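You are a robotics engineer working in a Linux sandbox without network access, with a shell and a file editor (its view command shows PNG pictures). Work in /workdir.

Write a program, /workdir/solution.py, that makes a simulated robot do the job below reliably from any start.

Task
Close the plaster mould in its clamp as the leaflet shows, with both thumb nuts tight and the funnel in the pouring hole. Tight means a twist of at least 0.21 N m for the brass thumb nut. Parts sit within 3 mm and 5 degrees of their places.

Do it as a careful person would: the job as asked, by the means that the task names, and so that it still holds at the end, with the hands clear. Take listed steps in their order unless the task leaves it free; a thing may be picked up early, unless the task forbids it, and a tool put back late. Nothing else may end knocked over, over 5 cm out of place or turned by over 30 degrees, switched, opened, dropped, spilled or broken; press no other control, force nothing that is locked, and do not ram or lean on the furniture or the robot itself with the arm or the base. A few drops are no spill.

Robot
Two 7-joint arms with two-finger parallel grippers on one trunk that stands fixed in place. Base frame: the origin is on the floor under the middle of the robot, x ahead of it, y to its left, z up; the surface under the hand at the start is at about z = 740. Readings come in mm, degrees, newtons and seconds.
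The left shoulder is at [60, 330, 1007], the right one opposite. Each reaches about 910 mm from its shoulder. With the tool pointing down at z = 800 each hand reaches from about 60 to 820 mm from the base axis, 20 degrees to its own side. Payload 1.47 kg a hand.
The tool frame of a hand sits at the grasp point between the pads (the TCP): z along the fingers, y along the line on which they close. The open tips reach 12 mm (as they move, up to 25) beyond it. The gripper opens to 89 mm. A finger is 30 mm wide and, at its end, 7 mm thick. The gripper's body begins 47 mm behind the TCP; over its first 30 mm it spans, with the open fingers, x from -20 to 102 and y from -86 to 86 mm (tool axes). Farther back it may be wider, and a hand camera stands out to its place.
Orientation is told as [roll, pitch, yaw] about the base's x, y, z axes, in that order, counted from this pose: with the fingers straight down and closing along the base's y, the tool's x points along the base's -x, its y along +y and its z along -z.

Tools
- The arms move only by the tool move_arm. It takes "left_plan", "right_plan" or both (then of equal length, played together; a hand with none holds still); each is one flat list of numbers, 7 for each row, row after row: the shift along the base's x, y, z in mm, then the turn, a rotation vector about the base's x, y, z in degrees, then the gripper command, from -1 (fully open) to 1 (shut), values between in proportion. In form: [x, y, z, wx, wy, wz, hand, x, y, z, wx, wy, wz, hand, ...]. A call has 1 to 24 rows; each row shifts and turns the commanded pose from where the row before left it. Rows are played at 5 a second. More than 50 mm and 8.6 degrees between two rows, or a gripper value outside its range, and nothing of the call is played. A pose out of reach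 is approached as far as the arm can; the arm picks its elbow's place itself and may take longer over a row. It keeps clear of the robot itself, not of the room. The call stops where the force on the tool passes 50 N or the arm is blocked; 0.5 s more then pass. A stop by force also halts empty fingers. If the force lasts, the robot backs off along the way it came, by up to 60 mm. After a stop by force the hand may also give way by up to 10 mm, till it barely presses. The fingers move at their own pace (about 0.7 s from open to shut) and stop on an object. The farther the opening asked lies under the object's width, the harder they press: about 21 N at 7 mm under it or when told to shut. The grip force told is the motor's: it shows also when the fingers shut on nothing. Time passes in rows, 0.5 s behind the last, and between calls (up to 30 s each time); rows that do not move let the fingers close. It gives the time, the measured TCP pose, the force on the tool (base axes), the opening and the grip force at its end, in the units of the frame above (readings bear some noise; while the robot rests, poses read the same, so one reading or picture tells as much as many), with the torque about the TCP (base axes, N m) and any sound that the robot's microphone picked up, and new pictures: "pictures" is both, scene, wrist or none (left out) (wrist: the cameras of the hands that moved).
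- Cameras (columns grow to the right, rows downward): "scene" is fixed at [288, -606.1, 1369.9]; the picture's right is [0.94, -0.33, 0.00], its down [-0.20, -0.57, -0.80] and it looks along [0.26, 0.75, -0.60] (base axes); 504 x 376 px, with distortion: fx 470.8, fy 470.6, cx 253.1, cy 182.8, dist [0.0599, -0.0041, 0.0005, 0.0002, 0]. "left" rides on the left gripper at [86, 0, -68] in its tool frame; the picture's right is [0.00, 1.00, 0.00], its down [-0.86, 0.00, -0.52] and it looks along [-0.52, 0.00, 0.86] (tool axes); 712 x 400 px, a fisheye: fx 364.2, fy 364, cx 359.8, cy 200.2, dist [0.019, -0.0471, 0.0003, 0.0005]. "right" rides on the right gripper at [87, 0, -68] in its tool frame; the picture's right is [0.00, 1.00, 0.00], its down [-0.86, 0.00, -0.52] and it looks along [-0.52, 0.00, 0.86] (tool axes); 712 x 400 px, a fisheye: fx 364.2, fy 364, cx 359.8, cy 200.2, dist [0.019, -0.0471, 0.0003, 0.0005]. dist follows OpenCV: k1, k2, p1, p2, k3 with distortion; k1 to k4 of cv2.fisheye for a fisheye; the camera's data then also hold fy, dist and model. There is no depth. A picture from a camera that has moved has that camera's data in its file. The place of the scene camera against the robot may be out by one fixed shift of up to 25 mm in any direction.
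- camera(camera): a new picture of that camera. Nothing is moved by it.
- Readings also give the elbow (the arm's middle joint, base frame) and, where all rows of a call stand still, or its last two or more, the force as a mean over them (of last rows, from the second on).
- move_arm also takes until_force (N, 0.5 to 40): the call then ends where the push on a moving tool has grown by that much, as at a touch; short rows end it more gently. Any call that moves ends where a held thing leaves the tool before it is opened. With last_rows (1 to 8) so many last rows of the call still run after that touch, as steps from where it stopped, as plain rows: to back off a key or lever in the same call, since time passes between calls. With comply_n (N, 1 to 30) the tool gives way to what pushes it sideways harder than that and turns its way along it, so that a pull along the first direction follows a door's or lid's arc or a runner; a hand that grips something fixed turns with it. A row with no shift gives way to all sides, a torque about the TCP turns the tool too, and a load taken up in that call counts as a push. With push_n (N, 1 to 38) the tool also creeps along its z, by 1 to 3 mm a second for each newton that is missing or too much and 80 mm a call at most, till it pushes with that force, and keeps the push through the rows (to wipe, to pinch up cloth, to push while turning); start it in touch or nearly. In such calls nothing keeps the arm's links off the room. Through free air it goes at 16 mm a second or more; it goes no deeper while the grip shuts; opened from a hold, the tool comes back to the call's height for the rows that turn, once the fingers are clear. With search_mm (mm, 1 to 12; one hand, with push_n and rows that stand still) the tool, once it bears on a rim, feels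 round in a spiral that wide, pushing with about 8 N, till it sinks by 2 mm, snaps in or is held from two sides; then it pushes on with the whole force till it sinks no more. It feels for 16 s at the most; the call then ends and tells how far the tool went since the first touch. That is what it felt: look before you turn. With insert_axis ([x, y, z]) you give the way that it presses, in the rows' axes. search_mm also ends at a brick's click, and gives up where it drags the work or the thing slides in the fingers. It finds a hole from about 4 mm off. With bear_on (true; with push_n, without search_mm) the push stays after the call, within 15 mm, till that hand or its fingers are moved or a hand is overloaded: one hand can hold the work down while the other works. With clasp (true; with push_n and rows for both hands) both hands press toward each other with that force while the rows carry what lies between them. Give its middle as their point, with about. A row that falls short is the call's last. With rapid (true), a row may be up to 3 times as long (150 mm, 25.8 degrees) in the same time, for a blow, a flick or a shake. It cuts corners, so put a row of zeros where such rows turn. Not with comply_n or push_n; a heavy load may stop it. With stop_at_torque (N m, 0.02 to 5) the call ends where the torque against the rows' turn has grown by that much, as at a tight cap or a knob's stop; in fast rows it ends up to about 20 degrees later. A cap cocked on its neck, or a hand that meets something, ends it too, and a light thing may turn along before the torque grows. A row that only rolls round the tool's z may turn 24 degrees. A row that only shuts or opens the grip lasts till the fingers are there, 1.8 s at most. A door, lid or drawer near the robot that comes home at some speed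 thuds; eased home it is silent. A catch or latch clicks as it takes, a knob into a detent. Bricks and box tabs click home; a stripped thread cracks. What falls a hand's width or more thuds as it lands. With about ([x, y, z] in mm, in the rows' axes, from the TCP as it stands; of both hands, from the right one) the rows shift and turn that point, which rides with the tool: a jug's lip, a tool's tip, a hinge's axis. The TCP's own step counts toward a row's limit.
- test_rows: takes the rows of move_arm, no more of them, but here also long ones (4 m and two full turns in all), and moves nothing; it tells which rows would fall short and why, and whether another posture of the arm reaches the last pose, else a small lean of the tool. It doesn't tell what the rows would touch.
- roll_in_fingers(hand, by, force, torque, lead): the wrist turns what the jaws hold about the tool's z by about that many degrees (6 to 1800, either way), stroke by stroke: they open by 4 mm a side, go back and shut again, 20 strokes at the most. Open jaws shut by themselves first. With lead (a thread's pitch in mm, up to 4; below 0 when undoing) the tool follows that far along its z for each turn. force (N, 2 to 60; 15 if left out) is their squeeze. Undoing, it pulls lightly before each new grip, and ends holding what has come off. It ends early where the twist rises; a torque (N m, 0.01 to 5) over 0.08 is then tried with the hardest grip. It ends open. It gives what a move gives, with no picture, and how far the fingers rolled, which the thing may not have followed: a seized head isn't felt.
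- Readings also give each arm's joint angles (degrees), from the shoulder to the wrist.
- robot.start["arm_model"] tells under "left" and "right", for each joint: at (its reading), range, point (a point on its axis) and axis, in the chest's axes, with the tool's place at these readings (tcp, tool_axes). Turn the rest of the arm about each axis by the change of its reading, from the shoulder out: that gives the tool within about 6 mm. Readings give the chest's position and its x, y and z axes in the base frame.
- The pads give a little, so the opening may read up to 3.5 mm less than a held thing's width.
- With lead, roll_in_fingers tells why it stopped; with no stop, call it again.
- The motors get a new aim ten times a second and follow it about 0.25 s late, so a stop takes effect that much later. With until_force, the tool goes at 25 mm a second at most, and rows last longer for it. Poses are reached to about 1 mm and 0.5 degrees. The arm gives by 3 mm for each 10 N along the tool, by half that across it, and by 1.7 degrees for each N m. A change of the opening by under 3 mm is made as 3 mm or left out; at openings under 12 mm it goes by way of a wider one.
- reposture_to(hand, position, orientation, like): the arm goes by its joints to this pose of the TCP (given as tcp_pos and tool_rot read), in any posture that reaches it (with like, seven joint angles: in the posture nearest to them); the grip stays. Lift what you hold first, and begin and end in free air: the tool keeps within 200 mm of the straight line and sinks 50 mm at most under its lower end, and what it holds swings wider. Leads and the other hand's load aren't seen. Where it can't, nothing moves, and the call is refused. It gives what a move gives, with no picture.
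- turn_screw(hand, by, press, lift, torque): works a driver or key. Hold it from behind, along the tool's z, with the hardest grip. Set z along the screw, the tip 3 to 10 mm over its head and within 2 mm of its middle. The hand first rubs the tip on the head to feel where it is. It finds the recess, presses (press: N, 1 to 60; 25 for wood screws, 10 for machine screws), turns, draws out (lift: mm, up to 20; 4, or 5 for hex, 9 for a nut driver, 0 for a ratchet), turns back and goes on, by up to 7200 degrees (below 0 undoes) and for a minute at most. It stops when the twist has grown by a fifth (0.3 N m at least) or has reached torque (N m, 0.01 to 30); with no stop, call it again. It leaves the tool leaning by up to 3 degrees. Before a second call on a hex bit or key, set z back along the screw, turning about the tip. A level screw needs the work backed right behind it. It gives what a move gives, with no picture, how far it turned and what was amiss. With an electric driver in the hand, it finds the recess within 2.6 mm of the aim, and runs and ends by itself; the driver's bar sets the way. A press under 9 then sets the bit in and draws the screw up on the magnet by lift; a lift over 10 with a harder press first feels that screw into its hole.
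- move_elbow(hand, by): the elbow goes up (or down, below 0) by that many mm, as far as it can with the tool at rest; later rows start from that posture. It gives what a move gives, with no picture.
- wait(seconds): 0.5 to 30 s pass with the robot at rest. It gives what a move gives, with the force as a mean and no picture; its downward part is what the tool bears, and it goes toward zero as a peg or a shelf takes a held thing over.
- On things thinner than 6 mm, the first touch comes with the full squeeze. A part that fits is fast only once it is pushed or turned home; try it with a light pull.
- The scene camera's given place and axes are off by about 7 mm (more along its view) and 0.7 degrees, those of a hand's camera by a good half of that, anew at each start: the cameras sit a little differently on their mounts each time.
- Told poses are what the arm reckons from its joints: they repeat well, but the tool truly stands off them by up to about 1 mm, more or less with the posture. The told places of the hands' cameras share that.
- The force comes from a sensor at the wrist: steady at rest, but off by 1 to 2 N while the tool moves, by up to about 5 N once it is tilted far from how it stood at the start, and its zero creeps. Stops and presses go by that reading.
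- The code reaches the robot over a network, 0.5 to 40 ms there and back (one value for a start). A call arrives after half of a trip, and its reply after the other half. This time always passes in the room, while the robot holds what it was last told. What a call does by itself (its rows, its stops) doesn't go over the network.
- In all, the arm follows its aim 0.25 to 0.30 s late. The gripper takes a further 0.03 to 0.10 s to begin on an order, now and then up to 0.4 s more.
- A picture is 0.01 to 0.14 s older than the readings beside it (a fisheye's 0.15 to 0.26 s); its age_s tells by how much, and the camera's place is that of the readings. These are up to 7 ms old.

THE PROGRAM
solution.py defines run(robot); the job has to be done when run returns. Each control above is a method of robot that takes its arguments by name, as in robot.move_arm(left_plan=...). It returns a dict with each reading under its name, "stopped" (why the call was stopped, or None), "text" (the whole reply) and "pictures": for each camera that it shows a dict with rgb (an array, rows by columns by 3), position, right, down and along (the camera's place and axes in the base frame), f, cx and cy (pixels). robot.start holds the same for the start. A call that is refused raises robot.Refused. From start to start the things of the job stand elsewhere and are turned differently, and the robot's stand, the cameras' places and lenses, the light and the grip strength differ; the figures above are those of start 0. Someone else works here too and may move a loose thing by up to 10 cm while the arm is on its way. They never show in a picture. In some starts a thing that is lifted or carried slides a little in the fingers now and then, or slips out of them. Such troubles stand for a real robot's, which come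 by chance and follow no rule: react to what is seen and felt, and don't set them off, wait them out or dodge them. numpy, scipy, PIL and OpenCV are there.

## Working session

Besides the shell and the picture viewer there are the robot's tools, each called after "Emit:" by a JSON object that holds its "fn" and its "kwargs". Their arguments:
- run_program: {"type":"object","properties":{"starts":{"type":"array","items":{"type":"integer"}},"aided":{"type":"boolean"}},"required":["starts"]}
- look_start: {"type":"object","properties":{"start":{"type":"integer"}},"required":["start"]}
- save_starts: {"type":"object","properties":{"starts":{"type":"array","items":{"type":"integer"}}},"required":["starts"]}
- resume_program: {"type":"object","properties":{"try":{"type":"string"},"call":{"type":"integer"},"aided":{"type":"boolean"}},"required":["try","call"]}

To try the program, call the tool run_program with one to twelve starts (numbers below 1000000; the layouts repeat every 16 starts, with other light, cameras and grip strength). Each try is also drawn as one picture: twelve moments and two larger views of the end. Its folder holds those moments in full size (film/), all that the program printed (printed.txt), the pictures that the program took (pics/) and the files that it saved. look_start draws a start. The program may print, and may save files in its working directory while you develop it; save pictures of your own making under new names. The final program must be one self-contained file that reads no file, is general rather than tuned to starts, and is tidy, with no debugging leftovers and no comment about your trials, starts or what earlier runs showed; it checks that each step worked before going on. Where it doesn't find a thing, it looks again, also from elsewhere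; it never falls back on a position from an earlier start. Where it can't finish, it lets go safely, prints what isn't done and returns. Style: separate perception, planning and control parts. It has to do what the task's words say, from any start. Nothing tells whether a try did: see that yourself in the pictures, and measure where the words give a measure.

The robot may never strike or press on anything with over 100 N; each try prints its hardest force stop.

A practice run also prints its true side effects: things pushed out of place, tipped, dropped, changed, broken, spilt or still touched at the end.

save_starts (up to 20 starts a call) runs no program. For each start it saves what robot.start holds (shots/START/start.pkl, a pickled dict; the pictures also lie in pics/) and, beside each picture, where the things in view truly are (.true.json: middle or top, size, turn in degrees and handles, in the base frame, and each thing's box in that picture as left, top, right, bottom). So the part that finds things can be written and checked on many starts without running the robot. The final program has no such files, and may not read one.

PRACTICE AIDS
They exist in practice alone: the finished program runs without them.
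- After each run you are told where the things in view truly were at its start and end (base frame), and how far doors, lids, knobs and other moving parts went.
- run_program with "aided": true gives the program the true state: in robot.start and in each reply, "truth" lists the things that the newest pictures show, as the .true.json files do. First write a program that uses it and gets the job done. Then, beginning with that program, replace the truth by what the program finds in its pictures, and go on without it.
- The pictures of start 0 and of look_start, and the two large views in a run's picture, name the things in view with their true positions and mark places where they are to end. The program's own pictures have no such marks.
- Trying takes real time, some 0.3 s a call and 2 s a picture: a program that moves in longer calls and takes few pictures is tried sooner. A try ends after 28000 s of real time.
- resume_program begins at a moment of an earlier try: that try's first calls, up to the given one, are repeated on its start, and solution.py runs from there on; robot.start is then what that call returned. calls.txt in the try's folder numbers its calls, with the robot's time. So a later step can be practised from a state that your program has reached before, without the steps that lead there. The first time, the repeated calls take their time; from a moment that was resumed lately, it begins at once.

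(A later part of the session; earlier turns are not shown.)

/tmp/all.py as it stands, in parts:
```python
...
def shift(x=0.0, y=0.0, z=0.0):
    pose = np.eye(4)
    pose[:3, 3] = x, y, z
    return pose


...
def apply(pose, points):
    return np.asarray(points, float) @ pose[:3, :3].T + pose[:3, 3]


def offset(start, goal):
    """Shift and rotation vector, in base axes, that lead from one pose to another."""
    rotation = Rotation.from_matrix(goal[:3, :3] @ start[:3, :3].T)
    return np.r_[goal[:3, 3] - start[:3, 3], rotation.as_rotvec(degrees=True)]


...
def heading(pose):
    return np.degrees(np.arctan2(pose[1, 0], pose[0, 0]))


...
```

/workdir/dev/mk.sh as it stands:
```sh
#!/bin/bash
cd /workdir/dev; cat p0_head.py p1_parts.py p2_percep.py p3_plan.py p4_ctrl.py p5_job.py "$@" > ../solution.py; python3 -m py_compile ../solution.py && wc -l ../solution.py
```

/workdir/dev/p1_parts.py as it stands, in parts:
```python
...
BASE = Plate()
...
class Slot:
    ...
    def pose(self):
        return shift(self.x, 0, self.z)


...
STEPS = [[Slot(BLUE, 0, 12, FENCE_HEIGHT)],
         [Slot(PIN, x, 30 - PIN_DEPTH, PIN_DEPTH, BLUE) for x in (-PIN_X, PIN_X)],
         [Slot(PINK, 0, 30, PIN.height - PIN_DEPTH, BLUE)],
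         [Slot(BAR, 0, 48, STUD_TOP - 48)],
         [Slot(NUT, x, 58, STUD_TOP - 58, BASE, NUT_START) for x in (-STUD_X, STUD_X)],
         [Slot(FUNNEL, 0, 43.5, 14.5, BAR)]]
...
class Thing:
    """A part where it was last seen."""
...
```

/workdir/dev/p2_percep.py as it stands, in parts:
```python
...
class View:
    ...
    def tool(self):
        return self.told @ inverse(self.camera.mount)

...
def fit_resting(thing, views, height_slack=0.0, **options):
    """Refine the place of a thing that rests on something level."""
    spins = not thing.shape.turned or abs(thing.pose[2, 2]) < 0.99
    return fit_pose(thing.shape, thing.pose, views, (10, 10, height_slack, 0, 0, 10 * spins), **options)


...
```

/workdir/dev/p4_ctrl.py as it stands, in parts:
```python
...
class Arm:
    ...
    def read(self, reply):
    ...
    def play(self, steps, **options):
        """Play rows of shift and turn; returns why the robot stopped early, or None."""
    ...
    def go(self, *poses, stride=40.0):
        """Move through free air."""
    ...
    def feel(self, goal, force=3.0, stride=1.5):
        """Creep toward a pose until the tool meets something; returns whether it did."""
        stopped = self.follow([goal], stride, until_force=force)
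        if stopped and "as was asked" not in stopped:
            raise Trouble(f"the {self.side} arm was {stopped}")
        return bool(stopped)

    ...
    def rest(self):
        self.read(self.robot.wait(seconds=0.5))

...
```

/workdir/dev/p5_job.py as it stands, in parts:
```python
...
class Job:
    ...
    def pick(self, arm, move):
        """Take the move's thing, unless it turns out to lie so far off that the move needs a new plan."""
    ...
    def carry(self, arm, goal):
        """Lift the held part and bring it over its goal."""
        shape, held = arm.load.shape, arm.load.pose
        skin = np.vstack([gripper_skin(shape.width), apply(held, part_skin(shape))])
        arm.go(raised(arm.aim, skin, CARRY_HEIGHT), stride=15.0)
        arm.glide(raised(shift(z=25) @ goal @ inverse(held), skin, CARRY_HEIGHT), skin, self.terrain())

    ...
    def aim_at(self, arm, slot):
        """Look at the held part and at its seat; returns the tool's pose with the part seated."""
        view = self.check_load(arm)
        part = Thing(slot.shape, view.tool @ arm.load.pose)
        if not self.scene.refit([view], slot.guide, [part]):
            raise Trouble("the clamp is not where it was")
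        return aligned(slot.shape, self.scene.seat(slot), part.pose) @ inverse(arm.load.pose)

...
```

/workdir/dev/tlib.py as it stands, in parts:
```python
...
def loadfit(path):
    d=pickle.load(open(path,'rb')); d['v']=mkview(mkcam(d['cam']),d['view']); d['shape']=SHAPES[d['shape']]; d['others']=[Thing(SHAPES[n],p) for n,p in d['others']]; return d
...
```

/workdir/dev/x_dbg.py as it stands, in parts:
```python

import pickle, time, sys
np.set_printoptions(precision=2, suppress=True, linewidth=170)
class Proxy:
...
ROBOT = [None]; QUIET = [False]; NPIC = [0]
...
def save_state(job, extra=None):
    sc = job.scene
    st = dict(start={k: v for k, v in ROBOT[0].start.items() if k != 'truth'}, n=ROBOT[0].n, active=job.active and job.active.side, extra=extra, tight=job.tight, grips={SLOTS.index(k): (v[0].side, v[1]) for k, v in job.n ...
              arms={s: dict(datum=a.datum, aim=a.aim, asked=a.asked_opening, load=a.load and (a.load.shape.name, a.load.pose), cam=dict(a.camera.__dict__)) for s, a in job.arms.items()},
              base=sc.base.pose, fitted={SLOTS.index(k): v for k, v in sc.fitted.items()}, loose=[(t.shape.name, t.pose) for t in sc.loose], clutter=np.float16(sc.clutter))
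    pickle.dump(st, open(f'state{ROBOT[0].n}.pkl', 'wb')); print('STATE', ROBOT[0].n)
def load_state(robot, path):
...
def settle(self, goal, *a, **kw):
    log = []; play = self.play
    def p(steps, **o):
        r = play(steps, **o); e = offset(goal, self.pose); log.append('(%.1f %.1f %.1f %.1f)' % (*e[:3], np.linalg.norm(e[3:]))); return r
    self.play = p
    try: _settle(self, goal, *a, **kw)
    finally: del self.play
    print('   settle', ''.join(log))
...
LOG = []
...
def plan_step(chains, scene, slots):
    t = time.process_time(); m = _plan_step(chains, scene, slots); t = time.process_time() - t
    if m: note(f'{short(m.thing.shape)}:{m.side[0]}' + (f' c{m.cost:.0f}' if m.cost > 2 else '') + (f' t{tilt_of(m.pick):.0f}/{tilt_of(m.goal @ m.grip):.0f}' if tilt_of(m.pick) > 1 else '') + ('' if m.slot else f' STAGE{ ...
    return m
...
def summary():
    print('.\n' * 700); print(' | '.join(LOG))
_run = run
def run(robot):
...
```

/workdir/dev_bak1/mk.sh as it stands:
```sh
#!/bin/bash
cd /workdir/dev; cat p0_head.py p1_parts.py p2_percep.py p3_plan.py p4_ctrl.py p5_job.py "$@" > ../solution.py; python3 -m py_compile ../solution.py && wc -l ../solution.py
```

```bash
cd /workdir; grep -v '^\.$' runs/021_start12/printed.txt | grep -v 'hand d=.*n=0' | cut -c1-130 | sed -n '22,48p;88,215p'
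```

```text
   [119] f004_blue rest d=[ 0.07 -0.21  0.06  0.    0.    0.02] s=1.00 n=392
   settle 
   [122] f005_blue hand d=[ 0.27  0.12  0.06  0.07 -0.08  0.1 ] s=0.94 n=166
   [127] f006_blue hand d=[-0.04  0.02  0.02  0.01 -0.02  0.  ] s=0.88 n=154
   [127] f007_blue hand d=[-0.07  0.02  0.04  0.01 -0.04 -0.  ] s=0.88 n=154
   [127] f008_base rest d=[-1.5  -0.75 -0.06 -0.   -0.    0.16] s=1.00 n=167
   settle (-0.7 0.2 -0.1 0.5)
   [130] f009_blue hand d=[-0.08  0.    0.09  0.01 -0.05 -0.  ] s=0.89 n=156
   [130] f010_blue hand d=[-0.14  0.    0.14  0.01 -0.11 -0.01] s=0.89 n=156
   [130] f011_base rest d=[0.09 0.02 0.62 0.   0.   0.02] s=0.94 n=164
   settle (0.1 -0.0 0.0 0.4)
   feel True [ 0.34 -0.04  3.43  0.28  0.09  0.17] [ 0.4 -0.4  0.2]
   [140] f012_base rest d=[ 0.03 -0.26 -0.33  0.   -0.    0.05] s=0.94 n=525
   [140] f013_blue rest d=[ 0.49 -0.11  0.65  0.29  0.07  0.06] s=0.99 n=390
STATE 140
[140] pin:l
   [145] f014_pin rest d=[ 0.14 -0.55  0.    0.    0.    0.  ] s=1.00 n=71
   settle (-0.1 -0.1 -0.2 0.3)
   feel False [-0.41  0.14 -0.2  -0.2  -0.2  -0.2 ] [ 0.5 -0.7  0.2]
   [149] f015_pin rest d=[ 0.01 -0.32  0.79  0.    0.    0.  ] s=1.00 n=140
   settle 
   [152] f016_pin hand d=[-0.06  0.04  0.    0.01  0.    0.  ] s=0.70 n=48
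   [157] f017_pin hand d=[-0.01 -0.    0.21  0.   -0.02  0.  ] s=0.62 n=43
   [157] f018_pin hand d=[-0.7   0.01  1.03  0.   -1.47  0.  ] s=0.65 n=45
   [157] f019_base rest d=[ 0.06  1.17 -0.16 -0.    0.   -0.08] s=0.92 n=209
   [157] f020_blue rest d=[-1.12 -0.27  0.    0.   -0.    0.42] s=0.96 n=109
   settle (-0.7 -0.4 -0.2 0.2)
   [221] f044_pink hand d=[-0.03  0.03  0.06 -0.01 -0.09  0.02] s=0.96 n=172
   [221] f045_base rest d=[ 1.56 -0.96 -0.82 -0.    0.   -0.44] s=0.90 n=138
   [221] f046_blue rest d=[ 0.64  0.39  0.   -0.    0.   -0.08] s=0.98 n=44
   settle (0.1 0.2 0.0 0.5)
   [224] f047_pink hand d=[-0.   -0.02  0.03 -0.02 -0.05 -0.06] s=0.96 n=172
   [224] f048_pink hand d=[-0.01 -0.02  0.04 -0.02 -0.06 -0.06] s=0.96 n=172
   [224] f049_base rest d=[ 0.12 -0.08  0.18 -0.   -0.    0.01] s=0.85 n=136
   [224] f050_blue rest d=[ 0.08 -0.04  0.   -0.    0.   -0.07] s=1.00 n=30
   settle (-0.1 -0.7 -0.5 0.3)(0.3 0.1 0.0 0.4)
   feel True [-0.07  0.89  3.53 -0.02  0.19  0.3 ] [ 0.2 -0.1  0.5]
   [235] f051_base rest d=[-0.02 -0.    0.29  0.   -0.    0.06] s=0.93 n=489
   [235] f052_pink rest d=[ 0.1   0.92 -0.13 -0.26  0.21  0.08] s=1.00 n=360
STATE 235
[235] bar:r
   [240] f053_bar rest d=[-0.02  0.43 -0.56  0.    0.   -0.22] s=1.00 n=206
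   settle (-0.0 -0.2 0.4 0.1)
   feel False [ 0.17  0.21  0.43  0.1  -0.    0.04] [ 0.  -0.1  0.3]
   [244] f054_bar rest d=[-0.03 -0.08  0.15  0.    0.    0.  ] s=1.00 n=366
   settle (0.0 0.6 0.1 0.4)
   [248] f055_bar hand d=[-0.09  0.07  0.1  -0.   -0.3   0.04] s=0.97 n=147
   [252] f056_bar hand d=[-0.12  0.04  0.3   0.   -0.16  0.01] s=0.72 n=110
   [252] f057_bar hand d=[-0.27  0.04  0.24  0.   -0.42  0.01] s=0.71 n=108
   [252] f058_base rest d=[-0.23 -0.05 -0.34  0.   -0.   -0.04] s=1.00 n=137
   settle (0.0 0.3 0.0 0.6)
   [255] f059_bar hand d=[-0.04  0.03 -0.01  0.   -0.09 -0.03] s=0.74 n=113
   [255] f060_bar hand d=[-0.09  0.03 -0.09  0.   -0.24 -0.03] s=0.75 n=114
   [255] f061_base rest d=[-0.16  0.14  0.1  -0.   -0.    0.01] s=1.00 n=135
   settle (0.2 -0.2 0.2 0.2)
   feel True [ 0.88  0.08  2.83  0.08  0.15 -0.05] [ 0.1 -0.3  1. ]
   [265] f062_base rest d=[ 0.25 -0.02  0.13  0.    0.   -0.04] s=1.00 n=385
   [265] f063_bar rest d=[ 0.48 -0.4  -0.73 -0.21  0.49 -0.14] s=1.00 n=359
STATE 265
[265] nut:r
   [270] f064_nut rest d=[-0.98 -0.31  0.    0.    0.    0.  ] s=0.93 n=122
   settle (-0.3 0.5 0.2 0.3)
   feel False [-0.25  0.48 -0.33 -0.27 -0.07 -0.  ] [ 0.1 -0.1  0.3]
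   [274] f065_nut rest d=[-0.43  0.01  0.52  0.    0.    0.  ] s=0.93 n=251
   settle 
   [277] f066_nut hand d=[-0.13 -0.05  0.03 -0.07 -0.02  0.01] s=0.80 n=111
   [281] f067_nut hand d=[ 0.02  0.01 -0.01 -0.   -0.06 -0.  ] s=0.78 n=108
   [281] f068_nut hand d=[-1.39  0.    1.19 -0.   -1.36 -0.  ] s=0.81 n=113
   [281] f069_base rest d=[ 0.38  0.26  0.59  0.   -0.   -0.  ] s=0.96 n=135
   settle (0.3 0.6 1.0 0.3)
   [284] f070_nut hand d=[-0.03  0.   -0.   -0.   -0.04 -0.  ] s=0.76 n=105
   [284] f071_nut hand d=[-0.92 -0.    0.78 -0.01 -1.12 -0.  ] s=0.80 n=111
   [284] f072_base rest d=[-0.01 -0.14 -0.06 -0.    0.    0.01] s=0.96 n=136
   settle (-0.1 -0.4 0.2 0.3)
   feel True [ 0.05  0.98  4.46 -0.21  0.14 -0.08] [-0.2 -0.1 -0.3]
[288] seek [-3.1 -2.7 -2.6]
[289] screw 720
   settle (-0.3 -0.2 -0.1 0.3)
[291] screw 720
   settle (0.1 0.1 -0.9 0.0)(-0.0 -0.1 0.4 0.1)
[294] screw 576
   settle (-0.2 0.5 0.1 0.2)(-0.4 0.2 -0.1 0.2)(0.7 -0.2 -0.1 0.2)
   [304] f073_base rest d=[-2.73 -2.5  -0.27  0.   -0.    1.41] s=1.00 n=264
   [304] f074_nut rest d=[-0.53  0.23  0.2  -1.16  1.    0.  ] s=0.89 n=238
STATE 304
[304] nut:l
   [311] f075_nut rest d=[-1.09  0.26  0.    0.    0.    0.  ] s=0.94 n=122
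   settle (0.2 -0.1 -0.5 0.2)
   feel False [-0.17 -0.33 -0.43 -0.14  0.04  0.1 ] [0.2 0.2 0.4]
   [315] f076_nut rest d=[-0.14 -0.09  0.43  0.    0.    0.  ] s=0.94 n=253
   settle 
   [318] f077_nut hand d=[-0.32  0.05  0.02 -0.   -0.06 -0.  ] s=0.88 n=123
   [322] f078_nut hand d=[-0.07  0.02  0.08  0.   -0.   -0.  ] s=0.87 n=121
   [322] f079_nut hand d=[-0.78  0.03  0.73  0.   -0.69 -0.  ] s=0.88 n=122
   [322] f080_base rest d=[-2.06  0.04  0.85  0.    0.    0.44] s=1.00 n=159
   settle (0.4 -0.2 -0.2 0.1)
   [325] f081_nut hand d=[-0.06  0.01  0.05  0.   -0.02  0.  ] s=0.86 n=119
   [325] f082_nut hand d=[-0.55  0.01  0.51  0.   -0.56  0.  ] s=0.87 n=121
   [325] f083_base rest d=[-0.07 -0.11 -0.   -0.   -0.    0.02] s=0.98 n=163
   settle (-0.4 0.6 -0.3 0.1)(-0.3 -0.8 0.0 0.5)(0.2 -0.4 0.0 0.1)
   feel True [ 0.26 -0.59  5.43 -0.06  0.08  0.01] [ 0.2 -0.1  0.5]
[331] seek [-0.5  1.8 -4. ]
[332] screw 720
   settle (-0.2 0.0 0.1 0.1)
[334] screw 720
   settle (-0.0 -0.3 -0.0 0.2)
[336] screw 576
   settle 
   [343] f084_base rest d=[-0.58  0.17 -0.7   0.   -0.   -0.16] s=1.00 n=255
   [343] f085_nut rest d=[ 0.58  0.47 -0.51  0.5  -0.98 -0.  ] s=0.97 n=256
STATE 343
   [347] f086_base rest d=[ 0.2  -0.14  0.6  -0.    0.    0.03] s=0.99 n=164
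   [347] f087_nut rest d=[ 0.04  0.7  -0.49  0.79  0.06 -0.  ] s=0.93 n=125
   settle (-0.8 -0.3 -0.8 0.3)(0.7 0.4 0.2 0.5)
   feel False [ 0.74  0.03  0.26  0.45  0.21 -0.04] [-0.1  0.1  0.1]
   settle (-0.9 0.0 -0.4 0.2)(-0.7 -0.1 -0.1 0.2)(0.4 -0.1 0.1 0.2)
[354] screw 182T
   [361] f088_base rest d=[ 0.27 -0.34 -0.45  0.    0.   -0.08] s=0.96 n=423
   [361] f089_nut rest d=[ 0.1   0.23 -0.71 -0.06  0.61 -0.  ] s=0.78 n=206
STATE 361
   [368] f090_base rest d=[ 2.33  0.25 -0.08 -0.    0.   -0.43] s=0.97 n=134
   [368] f091_nut rest d=[-0.52  0.24  0.16 -1.74 -0.15 -0.  ] s=0.91 n=122
   settle (-0.6 0.1 -0.1 0.3)
   feel False [-0.49  0.19 -0.87  0.12  0.29 -0.06] [0.2 0.  0.4]
   settle (0.5 -0.3 0.2 0.2)(0.4 -0.2 0.1 0.1)(-0.7 0.2 0.2 0.2)
[374] screw 135T
   [381] f092_base rest d=[-0.71 -0.43 -0.87  0.    0.   -0.05] s=0.97 n=278
   [381] f093_nut rest d=[-0.2   0.41 -0.4   0.72  0.8  -0.  ] s=0.92 n=246
STATE 381
   [388] f094_base rest d=[-2.06  0.26  1.28  0.   -0.    0.51] s=1.00 n=157
   [388] f095_nut rest d=[ 0.15  0.66 -0.82  0.78  0.02  0.  ] s=0.92 n=123
   settle (-0.2 0.2 -0.8 0.4)
   feel False [ 0.49 -0.25 -0.69 -0.31  0.19  0.09] [-0.1  0.   0. ]
   settle (0.5 0.3 0.6 0.2)(0.3 0.3 0.5 0.2)
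[393] screw 1T
   [400] f096_base rest d=[ 0.12  0.01  0.01  0.    0.   -0.01] s=0.99 n=332
   [400] f097_nut rest d=[ 0.29  0.34 -1.07  0.62 -0.05 -0.  ] s=0.91 n=243
STATE 400
[400] funnel:l
   [405] f098_funnel rest d=[0.63 0.35 0.   0.   0.   0.  ] s=0.98 n=125
   settle (-0.1 -0.1 -0.0 0.1)
   feel False [-0.33  0.17 -0.32  0.12  0.07  0.  ] [-0.1 -0.1 -0.1]
   [409] f099_funnel rest d=[-0.34 -0.85  0.82  0.    0.    0.  ] s=0.89 n=233
   settle (0.0 0.0 0.4 0.2)
   [413] f100_funnel hand d=[-0.08  0.11  0.07 -0.   -0.03  0.01] s=0.73 n=98
   [417] f101_funnel hand d=[ 0.01  0.02 -0.02 -0.   -0.06 -0.  ] s=0.63 n=84
   [417] f102_funnel hand d=[-0.3   0.    0.3  -0.01 -2.54 -0.01] s=0.82 n=107
[417] slid [-0.3  0.   0.3 -0.  -2.5 -0. ] s0.82
   [417] f103_base rest d=[ 0.04  0.57 -0.54 -0.   -0.    0.06] s=1.00 n=134
   [417] f104_bar rest d=[ 0.28  0.07  0.   -0.    0.   -0.55] s=0.53 n=46
   settle (-0.3 -0.1 0.5 0.2)
   [420] f105_funnel hand d=[ 0.02  0.    0.01 -0.   -0.01 -0.  ] s=0.79 n=103
   [420] f106_funnel hand d=[ 0.03  0.   -0.   -0.   -0.02 -0.  ] s=0.79 n=103
   [420] f107_base rest d=[-0.05 -0.19 -0.04 -0.    0.   -0.02] s=0.98 n=131
   [420] f108_bar rest d=[-0.32 -0.21  0.   -0.   -0.    0.16] s=0.38 n=27
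```

View /workdir/runs/021_start12/film.png

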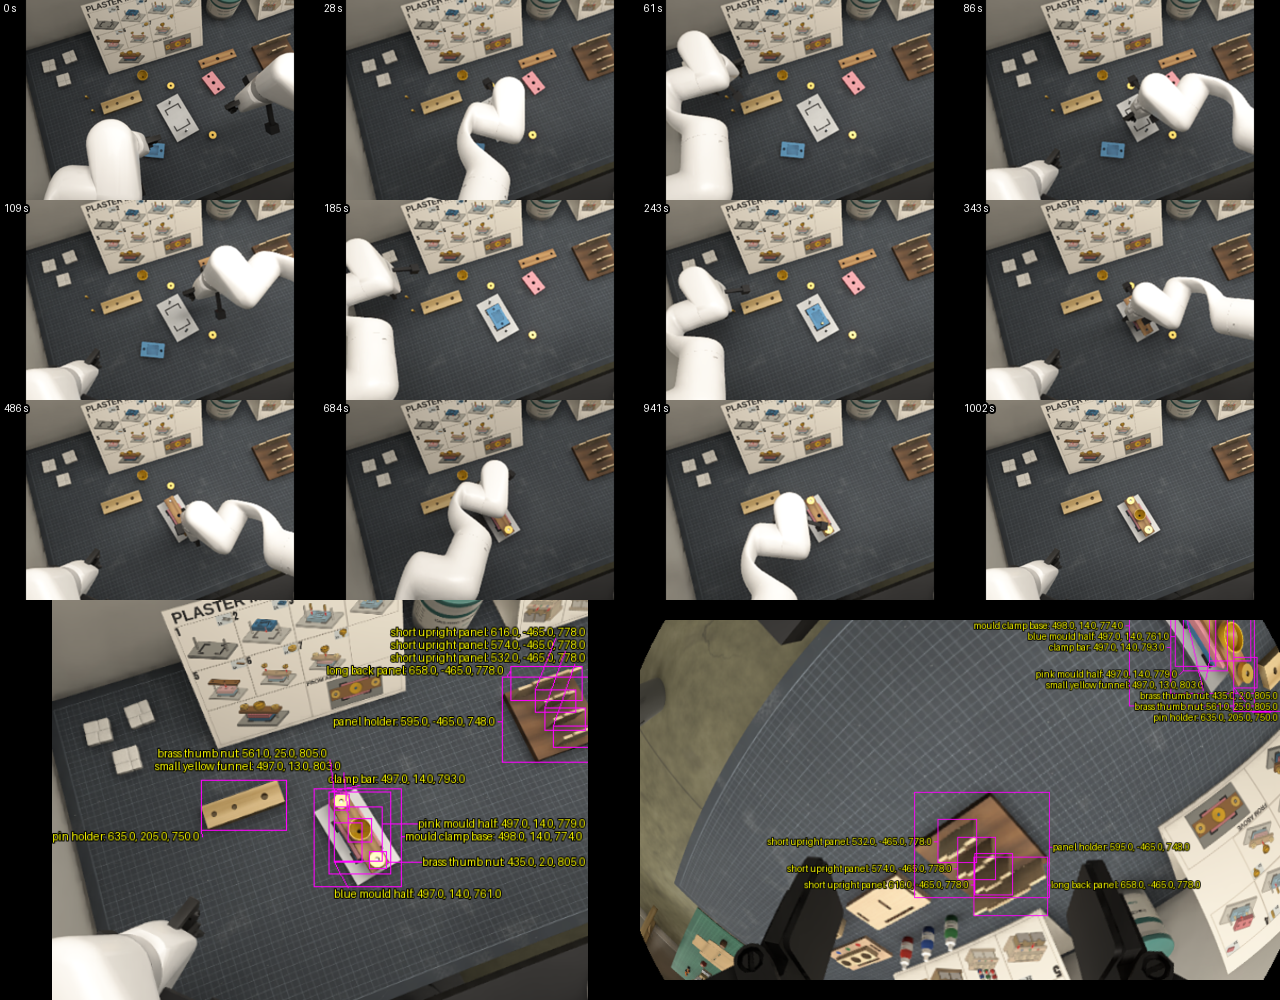

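```bash
cd /workdir; grep -v '^\.$' runs/021_start12/printed.txt | cut -c1-130 | sed -n '49,87p'; for d in runs/0*; do echo $d $(stat -c '%y' $d/solution.py | cut -c12-19) $(stat -c '%y' $d/film.png | cut -c12-19) $(tail -1 $d/calls.txt); done; grep -c camera runs/021_start12/calls.txt
```

```text
   [160] f021_pin hand d=[-0.01  0.02  0.23  0.   -0.02  0.  ] s=0.52 n=36
   [160] f022_pin hand d=[-0.74  0.02  0.9   0.   -0.51  0.  ] s=0.57 n=39
   [160] f023_base rest d=[-0.07  0.    0.4  -0.   -0.   -0.06] s=0.90 n=180
   [160] f024_blue rest d=[-0.02 -0.13  0.   -0.   -0.   -0.26] s=0.83 n=76
   settle (0.9 0.2 -0.2 0.4)(-0.9 -0.3 -0.1 0.4)(0.4 0.2 -0.2 0.5)
   feel True [ 0.04 -0.24 12.61  0.34 -0.29  0.04] [ 0.  -0.7 -0.2]
[166] seek [ -2.7   1.6 -12.1]
   [174] f025_base rest d=[ 0.04 -0.14 -0.19  0.    0.    0.06] s=0.92 n=416
   [174] f026_pin rest d=[-1.03  0.02  0.05  1.15 -0.64 -0.  ] s=1.00 n=84
STATE 174
[174] pin:l
   [178] f027_pin rest d=[-0.02 -0.52  0.    0.    0.    0.  ] s=0.96 n=68
   settle (0.3 0.3 -0.1 0.3)
   feel False [ 0.3   0.15 -0.1  -0.1  -0.    0.3 ] [ 0.5 -0.5  0. ]
   [182] f028_pin rest d=[0.14 0.06 0.04 0.   0.   0.  ] s=0.98 n=137
   settle 
   [185] f029_pin hand d=[-0.1  -0.07  0.03 -0.   -0.03  0.  ] s=0.68 n=47
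   [189] f030_pin hand d=[-0.    0.01  0.19  0.   -0.    0.  ] s=0.57 n=39
   [189] f031_pin hand d=[-1.48  0.02  1.55  0.   -0.58  0.  ] s=0.58 n=40
   [189] f032_base rest d=[-0.34 -0.29 -0.11 -0.   -0.   -0.01] s=0.90 n=181
   [189] f033_blue rest d=[ 0.03  0.92  0.   -0.    0.   -0.35] s=1.00 n=155
   settle (-0.6 0.0 0.1 0.3)
   [192] f034_pin hand d=[ 0.    0.02  0.03  0.    0.02 -0.  ] s=0.62 n=43
   [192] f035_pin hand d=[-0.57  0.02  0.7   0.    0.9   0.  ] s=0.64 n=44
   [192] f036_base rest d=[-0.1   0.17  0.37 -0.    0.   -0.01] s=0.95 n=174
   [192] f037_blue rest d=[-0.14 -0.05  0.    0.   -0.    0.15] s=1.00 n=148
   settle (0.7 -0.4 -0.2 0.4)(0.4 -0.1 -0.3 0.4)
   feel True [ 0.16  0.15  2.31 -0.4   0.02 -0.02] [ 0.6 -0.8  0.4]
   [203] f038_base rest d=[ 0.01  0.14 -0.08 -0.    0.    0.03] s=0.98 n=384
   [203] f039_pin rest d=[-0.64  0.44 -1.15 -0.39 -0.23  0.  ] s=0.97 n=76
STATE 203
[203] pink:r
   [210] f040_pink rest d=[ 1.2   0.8   0.49  0.    0.   -0.12] s=1.00 n=180
   settle (0.3 0.4 -0.7 0.4)
   feel False [-0.13  0.23 -0.81  0.22 -0.05 -0.25] [-0.1 -0.1  0.1]
   [214] f041_pink rest d=[-0.02  0.09 -0.1   0.    0.   -0.04] s=1.00 n=360
   settle 
   [217] f042_pink hand d=[ 0.15  0.14 -0.01 -0.16 -0.38  0.12] s=0.96 n=173
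   [221] f043_pink hand d=[-0.01  0.04  0.03 -0.01 -0.07  0.03] s=0.96 n=172
runs/002_start1
runs/003_start2
runs/004_start11 04:37:44 00:00:00 20 18.5 s move_arm
runs/005_start11 04:39:11 00:00:00 69 73.9 s move_arm
runs/006_start11 04:45:59 00:00:00 106 116.8 s move_arm
runs/007_start0 04:51:03 00:00:00 77 83.5 s camera
runs/008_start3 05:07:19 00:00:00 76 89.2 s reposture_to
runs/008_start5 05:07:19 00:00:00 76 92.4 s reposture_to
runs/009_start0 05:12:52 00:00:00 76 90.4 s reposture_to
runs/009_start1 05:12:54 00:00:00 76 89.3 s reposture_to
runs/009_start10 05:12:55 00:00:00 76 90.2 s reposture_to
runs/009_start11 05:12:13 00:00:00 76 93.4 s reposture_to
runs/009_start12 05:13:27 00:00:00 76 94.0 s reposture_to
runs/009_start13 05:12:13 00:00:00 76 91.1 s reposture_to
runs/009_start2 05:12:54 00:00:00 76 93.8 s reposture_to
runs/009_start4 05:13:30 00:00:00 76 91.5 s reposture_to
runs/009_start6 05:13:28 00:00:00 76 93.8 s reposture_to
runs/009_start7 05:13:24 00:00:00 76 91.9 s reposture_to
runs/009_start8 05:12:13 00:00:00 76 92.6 s reposture_to
runs/009_start9 05:12:15 00:00:00 76 95.9 s reposture_to
runs/010_start12 05:35:38 00:00:00 115 154.9 s camera
runs/011_start12 05:41:39 00:00:00 135 158.2 s camera
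runs/012_start12 05:45:58 00:00:00 168 198.9 s camera
runs/013_start12 05:49:36 00:00:00 175 172.2 s camera
runs/014_start12 05:55:55 00:00:00 165 206.7 s camera
runs/015_start12 06:03:55 00:00:00 172 211.2 s move_arm
runs/016_start12 06:10:30 00:00:00 174 216.7 s move_arm
runs/017_start12 06:16:25 00:00:00 288 340.7 s wait
runs/018_start12 06:22:57 00:00:00 293 385.8 s camera
runs/019_start12 06:29:02 00:00:00 296 468.9 s camera
runs/020_start12 06:34:08 00:00:00 304 529.7 s camera
runs/021_start12 06:44:55 00:00:00 512 1002.0 s reposture_to
111stat: cannot statx 'runs/002_start1/solution.py': No such file or directory
stat: cannot statx 'runs/002_start1/film.png': No such file or directory
tail: cannot open 'runs/002_start1/calls.txt' for reading: No such file or directory
stat: cannot statx 'runs/003_start2/solution.py': No such file or directory
stat: cannot statx 'runs/003_start2/film.png': No such file or directory
tail: cannot open 'runs/003_start2/calls.txt' for reading: No such file or directory
```

```bash
cd /workdir/runs/021_start12; ls -l --time-style=full-iso state*.pkl | awk '{print $7,$9}' | sort | cut -c1-8,19-; ls -l --time-style=full-iso pics | awk '{print $7,$9}' | sed -n '2,4p;$p'; du -sh . ; df -h /workdir | tail -1; python3 - <<'E'
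import cv2,numpy as np,glob
d='/workdir/runs/021_start12/'
fs=[f for f in sorted(glob.glob(d+'f*.png')) if any(k in f for k in ('017_','020_','021_','024_','026_','070_','072_','082_','083_','102_','104_','108_'))]
ims=[cv2.imread(f) for f in fs]
ims=[cv2.resize(i,None,fx=360/max(i.shape[:2]),fy=360/max(i.shape[:2])) for i in ims]
out=np.zeros((1080,1440,3),np.uint8)
for k,(f,i) in enumerate(zip(fs,ims)):
    y,x=k//4*360,k%4*360; out[y:y+i.shape[0],x:x+i.shape[1]]=i; cv2.putText(out,f.split('/')[-1],(x+4,y+16),0,0.55,(0,255,255),1)
cv2.imwrite('/tmp/m.png',out)
E
```

```text
06:47:58 state109.pkl
06:49:11 state140.pkl
06:50:40 state174.pkl
06:51:27 state203.pkl
06:52:29 state235.pkl
06:53:38 state265.pkl
06:59:51 state304.pkl
07:06:10 state343.pkl
07:07:16 state361.pkl
07:08:16 state381.pkl
07:09:09 state400.pkl
07:10:10 state429.pkl
07:11:19 state474.pkl
07:13:36 state509.pkl
00:00:00.000000000 000_left.json
00:00:00.000000000 000_left.png
00:00:00.000000000 000_right.json
00:00:00.000000000 558_left.png
250M	.
/dev/vda        252G  2.8G   79G   4% /Traceback (most recent call last):
  File "<stdin>", line 8, in <module>
ValueError: could not broadcast input array from shape (360,320,3) into shape (0,320,3)
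```

View /tmp/m.png

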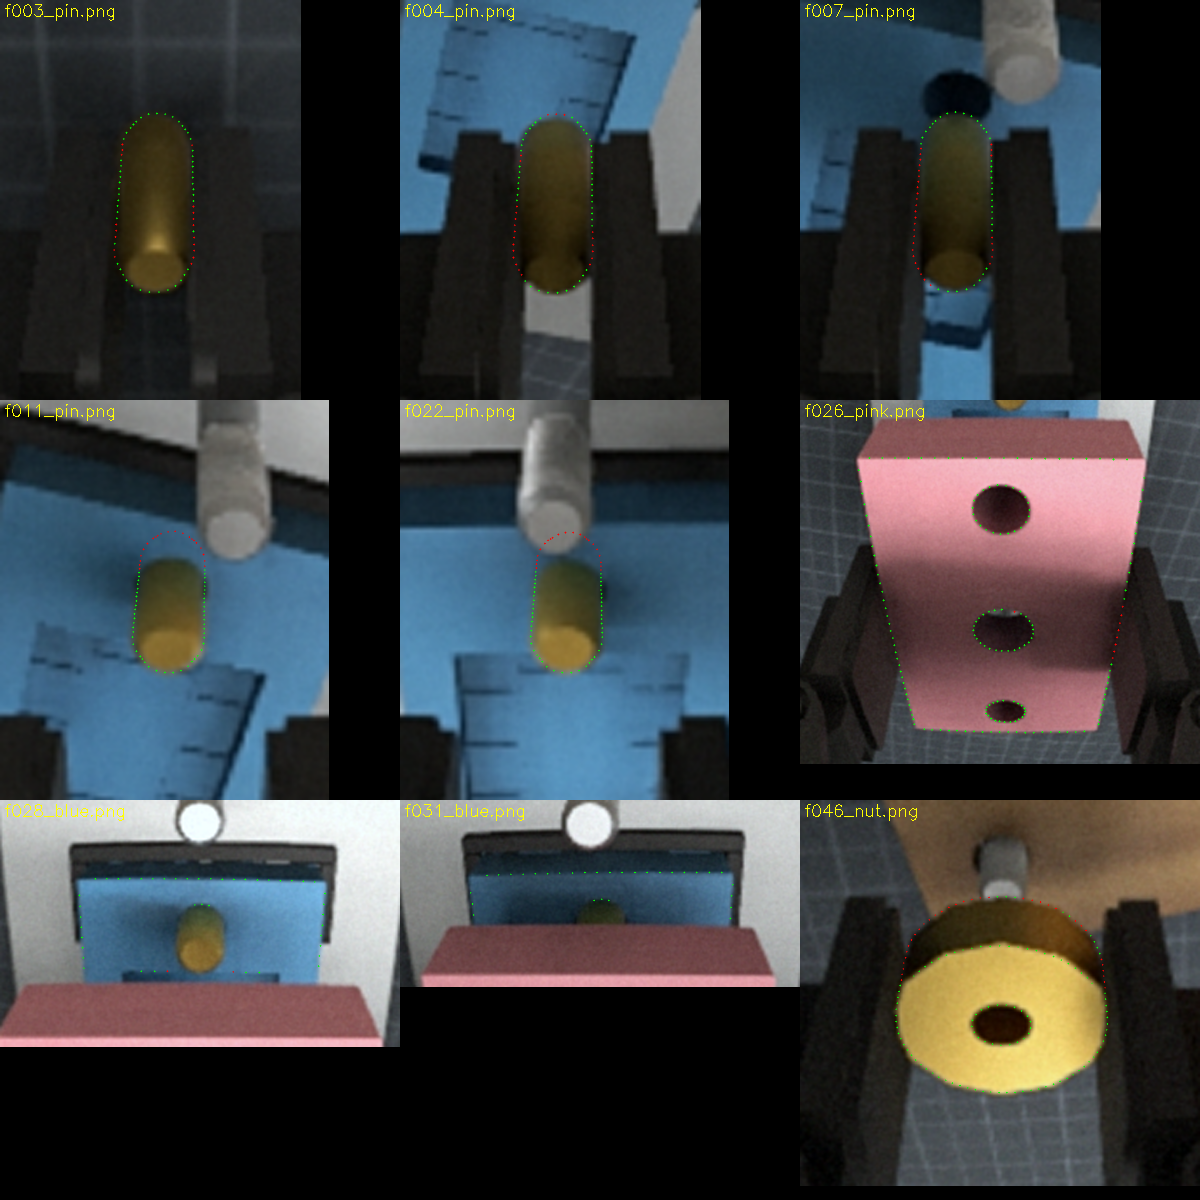

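```bash
cd /workdir/dev; cat > mont.py <<'E'
import cv2,numpy as np,glob,sys
# mont.py dir size cols key...
d,size,cols=sys.argv[1],int(sys.argv[2]),int(sys.argv[3])
fs=[g for k in sys.argv[4:] for g in sorted(glob.glob(f'{d}/{k}*.png'))]
out=np.zeros((size*((len(fs)+cols-1)//cols),size*cols,3),np.uint8)
for k,f in enumerate(fs):
    i=cv2.imread(f); s=size/max(i.shape[:2]); i=cv2.resize(i,(min(size,int(i.shape[1]*s)),min(size,int(i.shape[0]*s))),interpolation=cv2.INTER_AREA if s<1 else cv2.INTER_CUBIC)
    y,x=k//cols*size,k%cols*size; out[y:y+i.shape[0],x:x+i.shape[1]]=i; cv2.putText(out,f.split('/')[-1][:-4],(x+4,y+16),0,0.55,(0,255,255),1)
cv2.imwrite('/tmp/m.png',out)
E
python3 mont.py ../runs/021_start12 360 4 f017 f020 f021 f024 f026 f070 f072 f082 f083 f102 f104 f108
```

```text
(no output)
```

View /tmp/m.png

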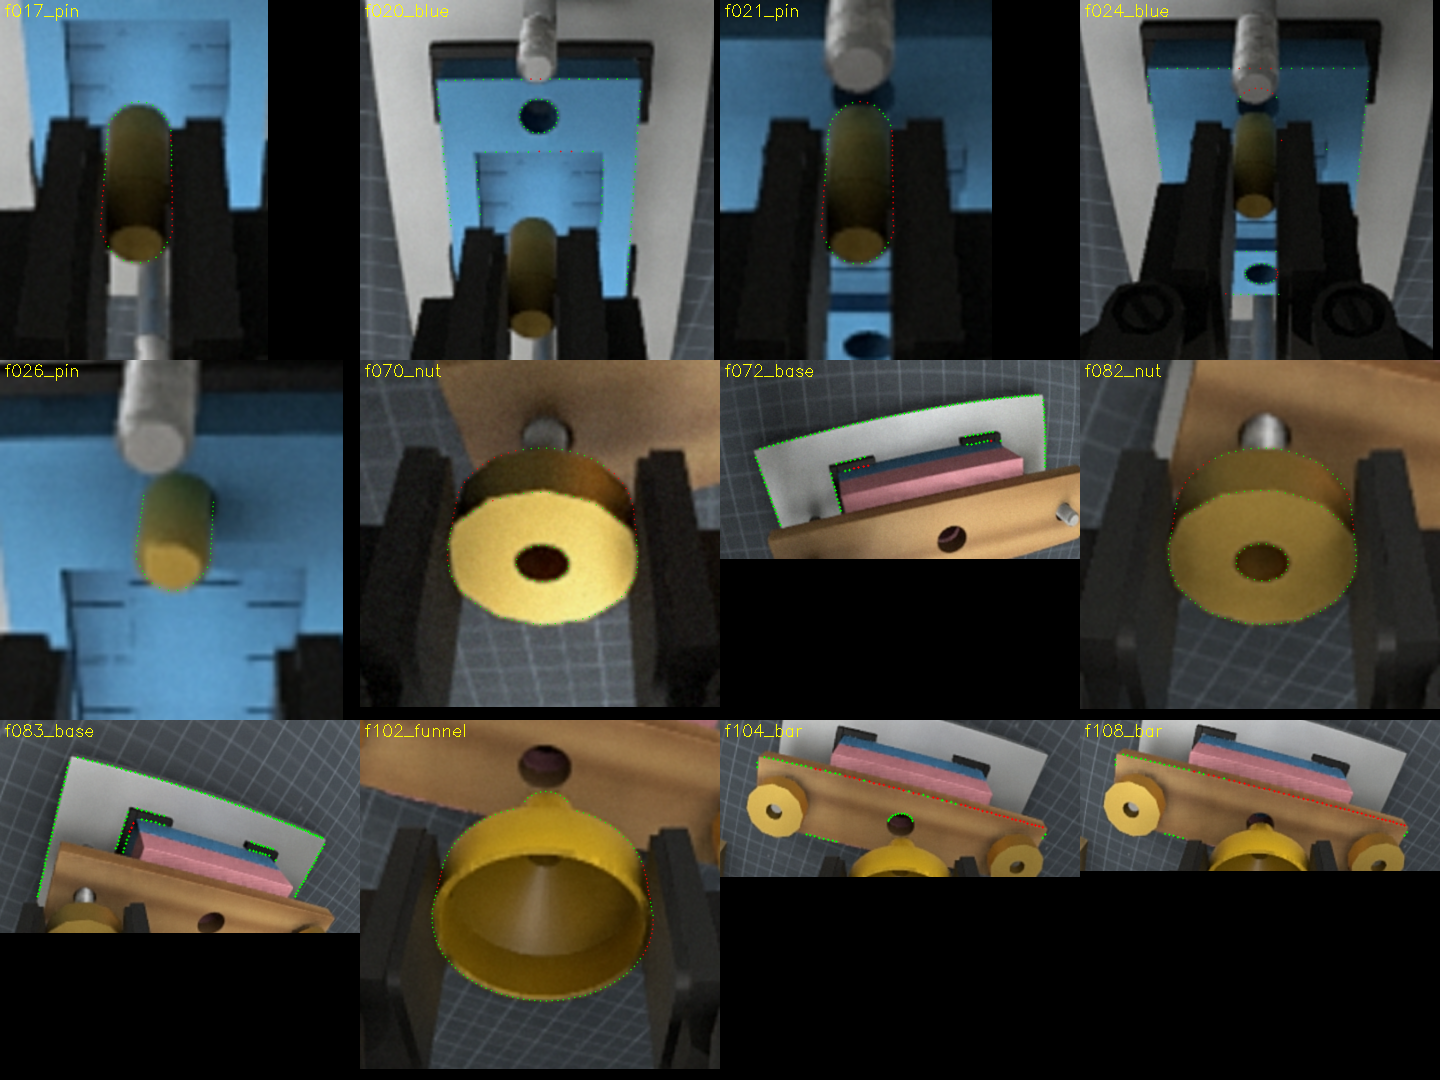

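```bash
cd /workdir/dev; cat > t_fix.py <<'E'
exec(open('/workdir/dev/tlib.py').read())
import glob
run=sys.argv[1]
for f in sorted(glob.glob(f'/workdir/runs/{run}/f*_base.pkl')):
    d=loadfit(f); v=d['v']; line=f.split('/')[-1][:4]+f" cam{v.camera.focal[0]:.0f}/{v.camera.correction[0,3]:.1f} yaw {heading(v.tool):5.0f} z {v.tool[2,3]:.0f} "
    for hs in (1.5,0.0):
        p=d['pose'].copy(); p[2,3]=740
        fit=fit_resting(Thing(BASE,p),[v],hs,others=d['others'],tolerance=1.5)
        a,b=apply(fit.pose,(64,0,0)),apply(fit.pose,(-64,0,0))
        line+=f' | {a[0]:.1f} {a[1]:.1f}  {b[0]:.1f} {b[1]:.1f} z{a[2]-740:+.1f} s{fit.support:.2f}'
    print(line)
E
python3 t_fix.py 021_start12
```

```text
f001 cam364/3.2 yaw  -175 z 930  | 563.8 25.3  437.4 5.3 z-0.5 s0.99 | 563.7 25.4  437.2 5.4 z-0.0 s0.99
f008 cam364/3.2 yaw     9 z 848  | 563.4 25.0  437.0 4.9 z-0.1 s1.00 | 563.4 25.0  437.0 4.9 z-0.0 s1.00
f011 cam364/3.2 yaw     9 z 791  | 563.5 25.0  437.1 4.9 z+0.6 s0.94 | 563.5 24.8  437.1 4.6 z-0.0 s0.83
f012 cam364/3.2 yaw     9 z 825  | 563.5 24.9  437.1 4.8 z+0.6 s0.91 | 563.5 24.8  437.1 4.8 z-0.0 s0.91
f019 cam364/3.2 yaw  -171 z 863  | 563.6 25.9  437.2 5.9 z+0.1 s0.92 | 563.6 25.9  437.2 5.9 z-0.0 s0.92
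f023 cam364/3.2 yaw  -171 z 821  | 563.5 25.9  437.1 5.9 z+0.5 s0.90 | 563.6 26.0  437.2 5.9 z-0.0 s0.90
f025 cam364/3.2 yaw  -172 z 844  | 563.6 25.8  437.2 5.7 z+0.4 s0.92 | 563.7 25.8  437.3 5.7 z-0.0 s0.92
f032 cam364/3.2 yaw  -170 z 864  | 563.2 25.5  436.8 5.4 z+0.2 s0.90 | 563.2 25.5  436.8 5.4 z-0.0 s0.90
f036 cam364/3.2 yaw  -170 z 822  | 563.1 25.6  436.7 5.6 z+0.5 s0.95 | 563.1 25.7  436.7 5.6 z-0.0 s0.96
f038 cam364/3.2 yaw  -170 z 846  | 563.1 25.9  436.7 5.9 z+0.2 s0.98 | 563.1 25.9  436.7 5.9 z-0.0 s0.98
f045 cam364/3.5 yaw     9 z 849  | 564.8 24.4  438.2 5.3 z-0.4 s0.90 | 564.8 24.4  438.2 5.3 z-0.0 s0.90
f049 cam364/3.5 yaw     8 z 822  | 564.9 24.3  438.3 5.2 z-0.2 s0.85 | 564.9 24.3  438.3 5.2 z-0.0 s0.85
f051 cam364/3.5 yaw     9 z 843  | 564.9 24.5  438.3 5.2 z+0.3 s0.93 | 564.9 24.5  438.3 5.2 z-0.0 s0.93
f058 cam364/3.5 yaw     9 z 847  | 564.6 24.3  438.1 5.1 z-0.2 s1.00 | 564.6 24.3  438.1 5.1 z-0.0 s1.00
f061 cam364/3.5 yaw     9 z 842  | 564.5 24.4  437.9 5.2 z-0.1 s1.00 | 564.5 24.4  437.9 5.2 z-0.0 s1.00
f062 cam364/3.5 yaw     9 z 860  | 564.8 24.4  438.3 5.3 z+0.2 s1.00 | 564.8 24.3  438.3 5.4 z-0.0 s1.00
f069 cam364/3.5 yaw    84 z 852  | 565.1 24.6  438.5 5.5 z+0.6 s0.96 | 565.0 24.5  438.4 5.4 z-0.0 s0.96
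f072 cam364/3.5 yaw    84 z 846  | 565.1 24.5  438.5 5.3 z+0.5 s0.96 | 565.0 24.4  438.4 5.2 z-0.0 s0.96
f073 cam364/3.5 yaw    55 z 874  | 562.1 23.6  436.0 1.4 z+0.5 s1.00 | 561.9 23.3  435.8 1.3 z-0.0 s1.00
f080 cam364/3.2 yaw   -65 z 852  | 559.9 24.1  434.1 0.9 z+1.1 s1.00 | 559.8 24.3  433.9 1.1 z-0.0 s1.00
f083 cam364/3.2 yaw   -65 z 847  | 559.9 24.0  434.0 0.7 z+1.1 s0.98 | 559.7 24.2  433.9 0.9 z-0.0 s0.97
f084 cam364/3.2 yaw  -102 z 873  | 559.3 23.9  433.4 1.0 z+0.5 s1.00 | 559.3 24.0  433.4 1.1 z-0.0 s1.00
f086 cam364/3.2 yaw   -65 z 869  | 559.5 23.9  433.6 0.9 z+1.0 s0.99 | 559.4 24.0  433.5 1.0 z-0.0 s0.97
f088 cam364/3.2 yaw   -18 z 872  | 559.7 23.5  433.7 0.7 z+0.4 s0.95 | 559.6 23.6  433.6 0.8 z-0.0 s0.95
f090 cam364/3.5 yaw    86 z 869  | 562.2 23.2  436.1 1.3 z+0.4 s0.97 | 562.2 23.1  436.1 1.3 z-0.0 s0.97
f092 cam364/3.5 yaw   -62 z 873  | 561.7 22.8  435.5 1.1 z-0.5 s0.97 | 561.7 22.7  435.6 1.0 z-0.0 s0.99
f094 cam364/3.2 yaw   -66 z 868  | 559.4 23.5  433.4 0.7 z+0.9 s1.00 | 559.3 23.7  433.3 0.8 z-0.0 s1.00
f096 cam364/3.2 yaw   -65 z 871  | 559.6 23.6  433.6 0.8 z+1.0 s0.99 | 559.5 23.8  433.5 0.9 z-0.0 s0.98
f103 cam364/3.2 yaw   -65 z 871  | 559.5 24.2  433.6 1.2 z+0.3 s1.00 | 559.5 24.2  433.6 1.3 z-0.0 s1.00
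f107 cam364/3.2 yaw   -65 z 858  | 559.5 24.0  433.5 1.0 z+0.3 s0.98 | 559.4 24.0  433.5 1.1 z-0.0 s0.97
f111 cam364/3.2 yaw  -160 z 945  | 560.4 23.7  434.5 1.1 z-0.9 s1.00 | 560.2 24.0  434.2 1.3 z-0.0 s1.00
f118 cam364/3.2 yaw    24 z 871  | 560.2 23.6  434.2 1.0 z-0.1 s1.00 | 560.2 23.6  434.2 1.0 z-0.0 s1.00
f122 cam364/3.2 yaw    24 z 858  | 560.2 23.8  434.2 1.3 z+0.1 s0.99 | 560.2 23.8  434.2 1.3 z-0.0 s0.99
f124 cam364/3.2 yaw    24 z 879  | 560.0 23.5  434.0 0.8 z+0.2 s0.99 | 560.0 23.5  434.0 0.8 z-0.0 s0.99
```

```bash
cd /workdir/dev; python3 - <<'E'
s=open('x_dbg.py').read()
s=s.replace("import pickle, time, sys\n","import pickle, time, sys, builtins\n_LOGF = open('log.txt', 'w')\ndef print(*a): builtins.print(*a, file=_LOGF, flush=True)\nsay = builtins.print\n")
s=s.replace("    print('.\\n' * 700); print(' | '.join(LOG))","    say(' | '.join(LOG))")
open('x_dbg.py','w').write(s)
E
grep -n "def summary" -A2 x_dbg.py
cat > x_ins.py <<'E'
def run(robot):
    robot = ROBOT[0] = Proxy(robot)
    job, _ = load_state(robot, '/workdir/runs/021_start12/state140.pkl')
    move = plan_step(job.chains, job.scene, STEPS[1]); arm = job.arms[move.side]; slot = move.slot
    job.pick(arm, move); job.carry(arm, move.goal)
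    arm.settle(shift(z=slot.entry + 8) @ job.aim_at(arm, slot), tries=1)
    tool = job.aim_at(arm, slot); save_state(job, tool)
    f = lambda v: '(' + ' '.join(f'{x:.1f}' for x in v) + ')'
    for dx, dy in ((0.9, 0), (0, -0.9), (-1.4, 0), (0, 1.4)):
        for mode in 'AB':
            t = shift(dx, dy, 0) @ tool
            arm.settle(shift(z=slot.entry + 3) @ t); arm.rest(); f0 = arm.force
            arm.feel(shift(z=-3) @ t, 4.0, 1.2); a = offset(tool, arm.pose)
            line = f'{mode} {dx},{dy} feel {f(a[:3])}'
            if a[2] > 2:
                c0 = arm.reply['clock']
                arm.play([np.zeros(6)] * 8, push_n=8, insert_axis=[0, 0, -1], **({'comply_n': 2} if mode == 'B' else {})); arm.aim = arm.pose
                line += f' push {f(offset(tool, arm.pose))} F{f(arm.force - f0)} {arm.reply["clock"] - c0:.0f}s {arm.reply["stopped"]}'
            say(line)
            arm.go(shift(z=slot.entry + 8 - (arm.pose[2, 3] - tool[2, 3])) @ arm.aim, stride=6.0); arm.aim = arm.pose
    t2 = job.aim_at(arm, slot); say(offset(tool, t2))
E
./mk.sh x_dbg.py x_ins.py
```

```text
109:def summary():
110-    say(' | '.join(LOG))
111-_run = run
1737 ../solution.py
```

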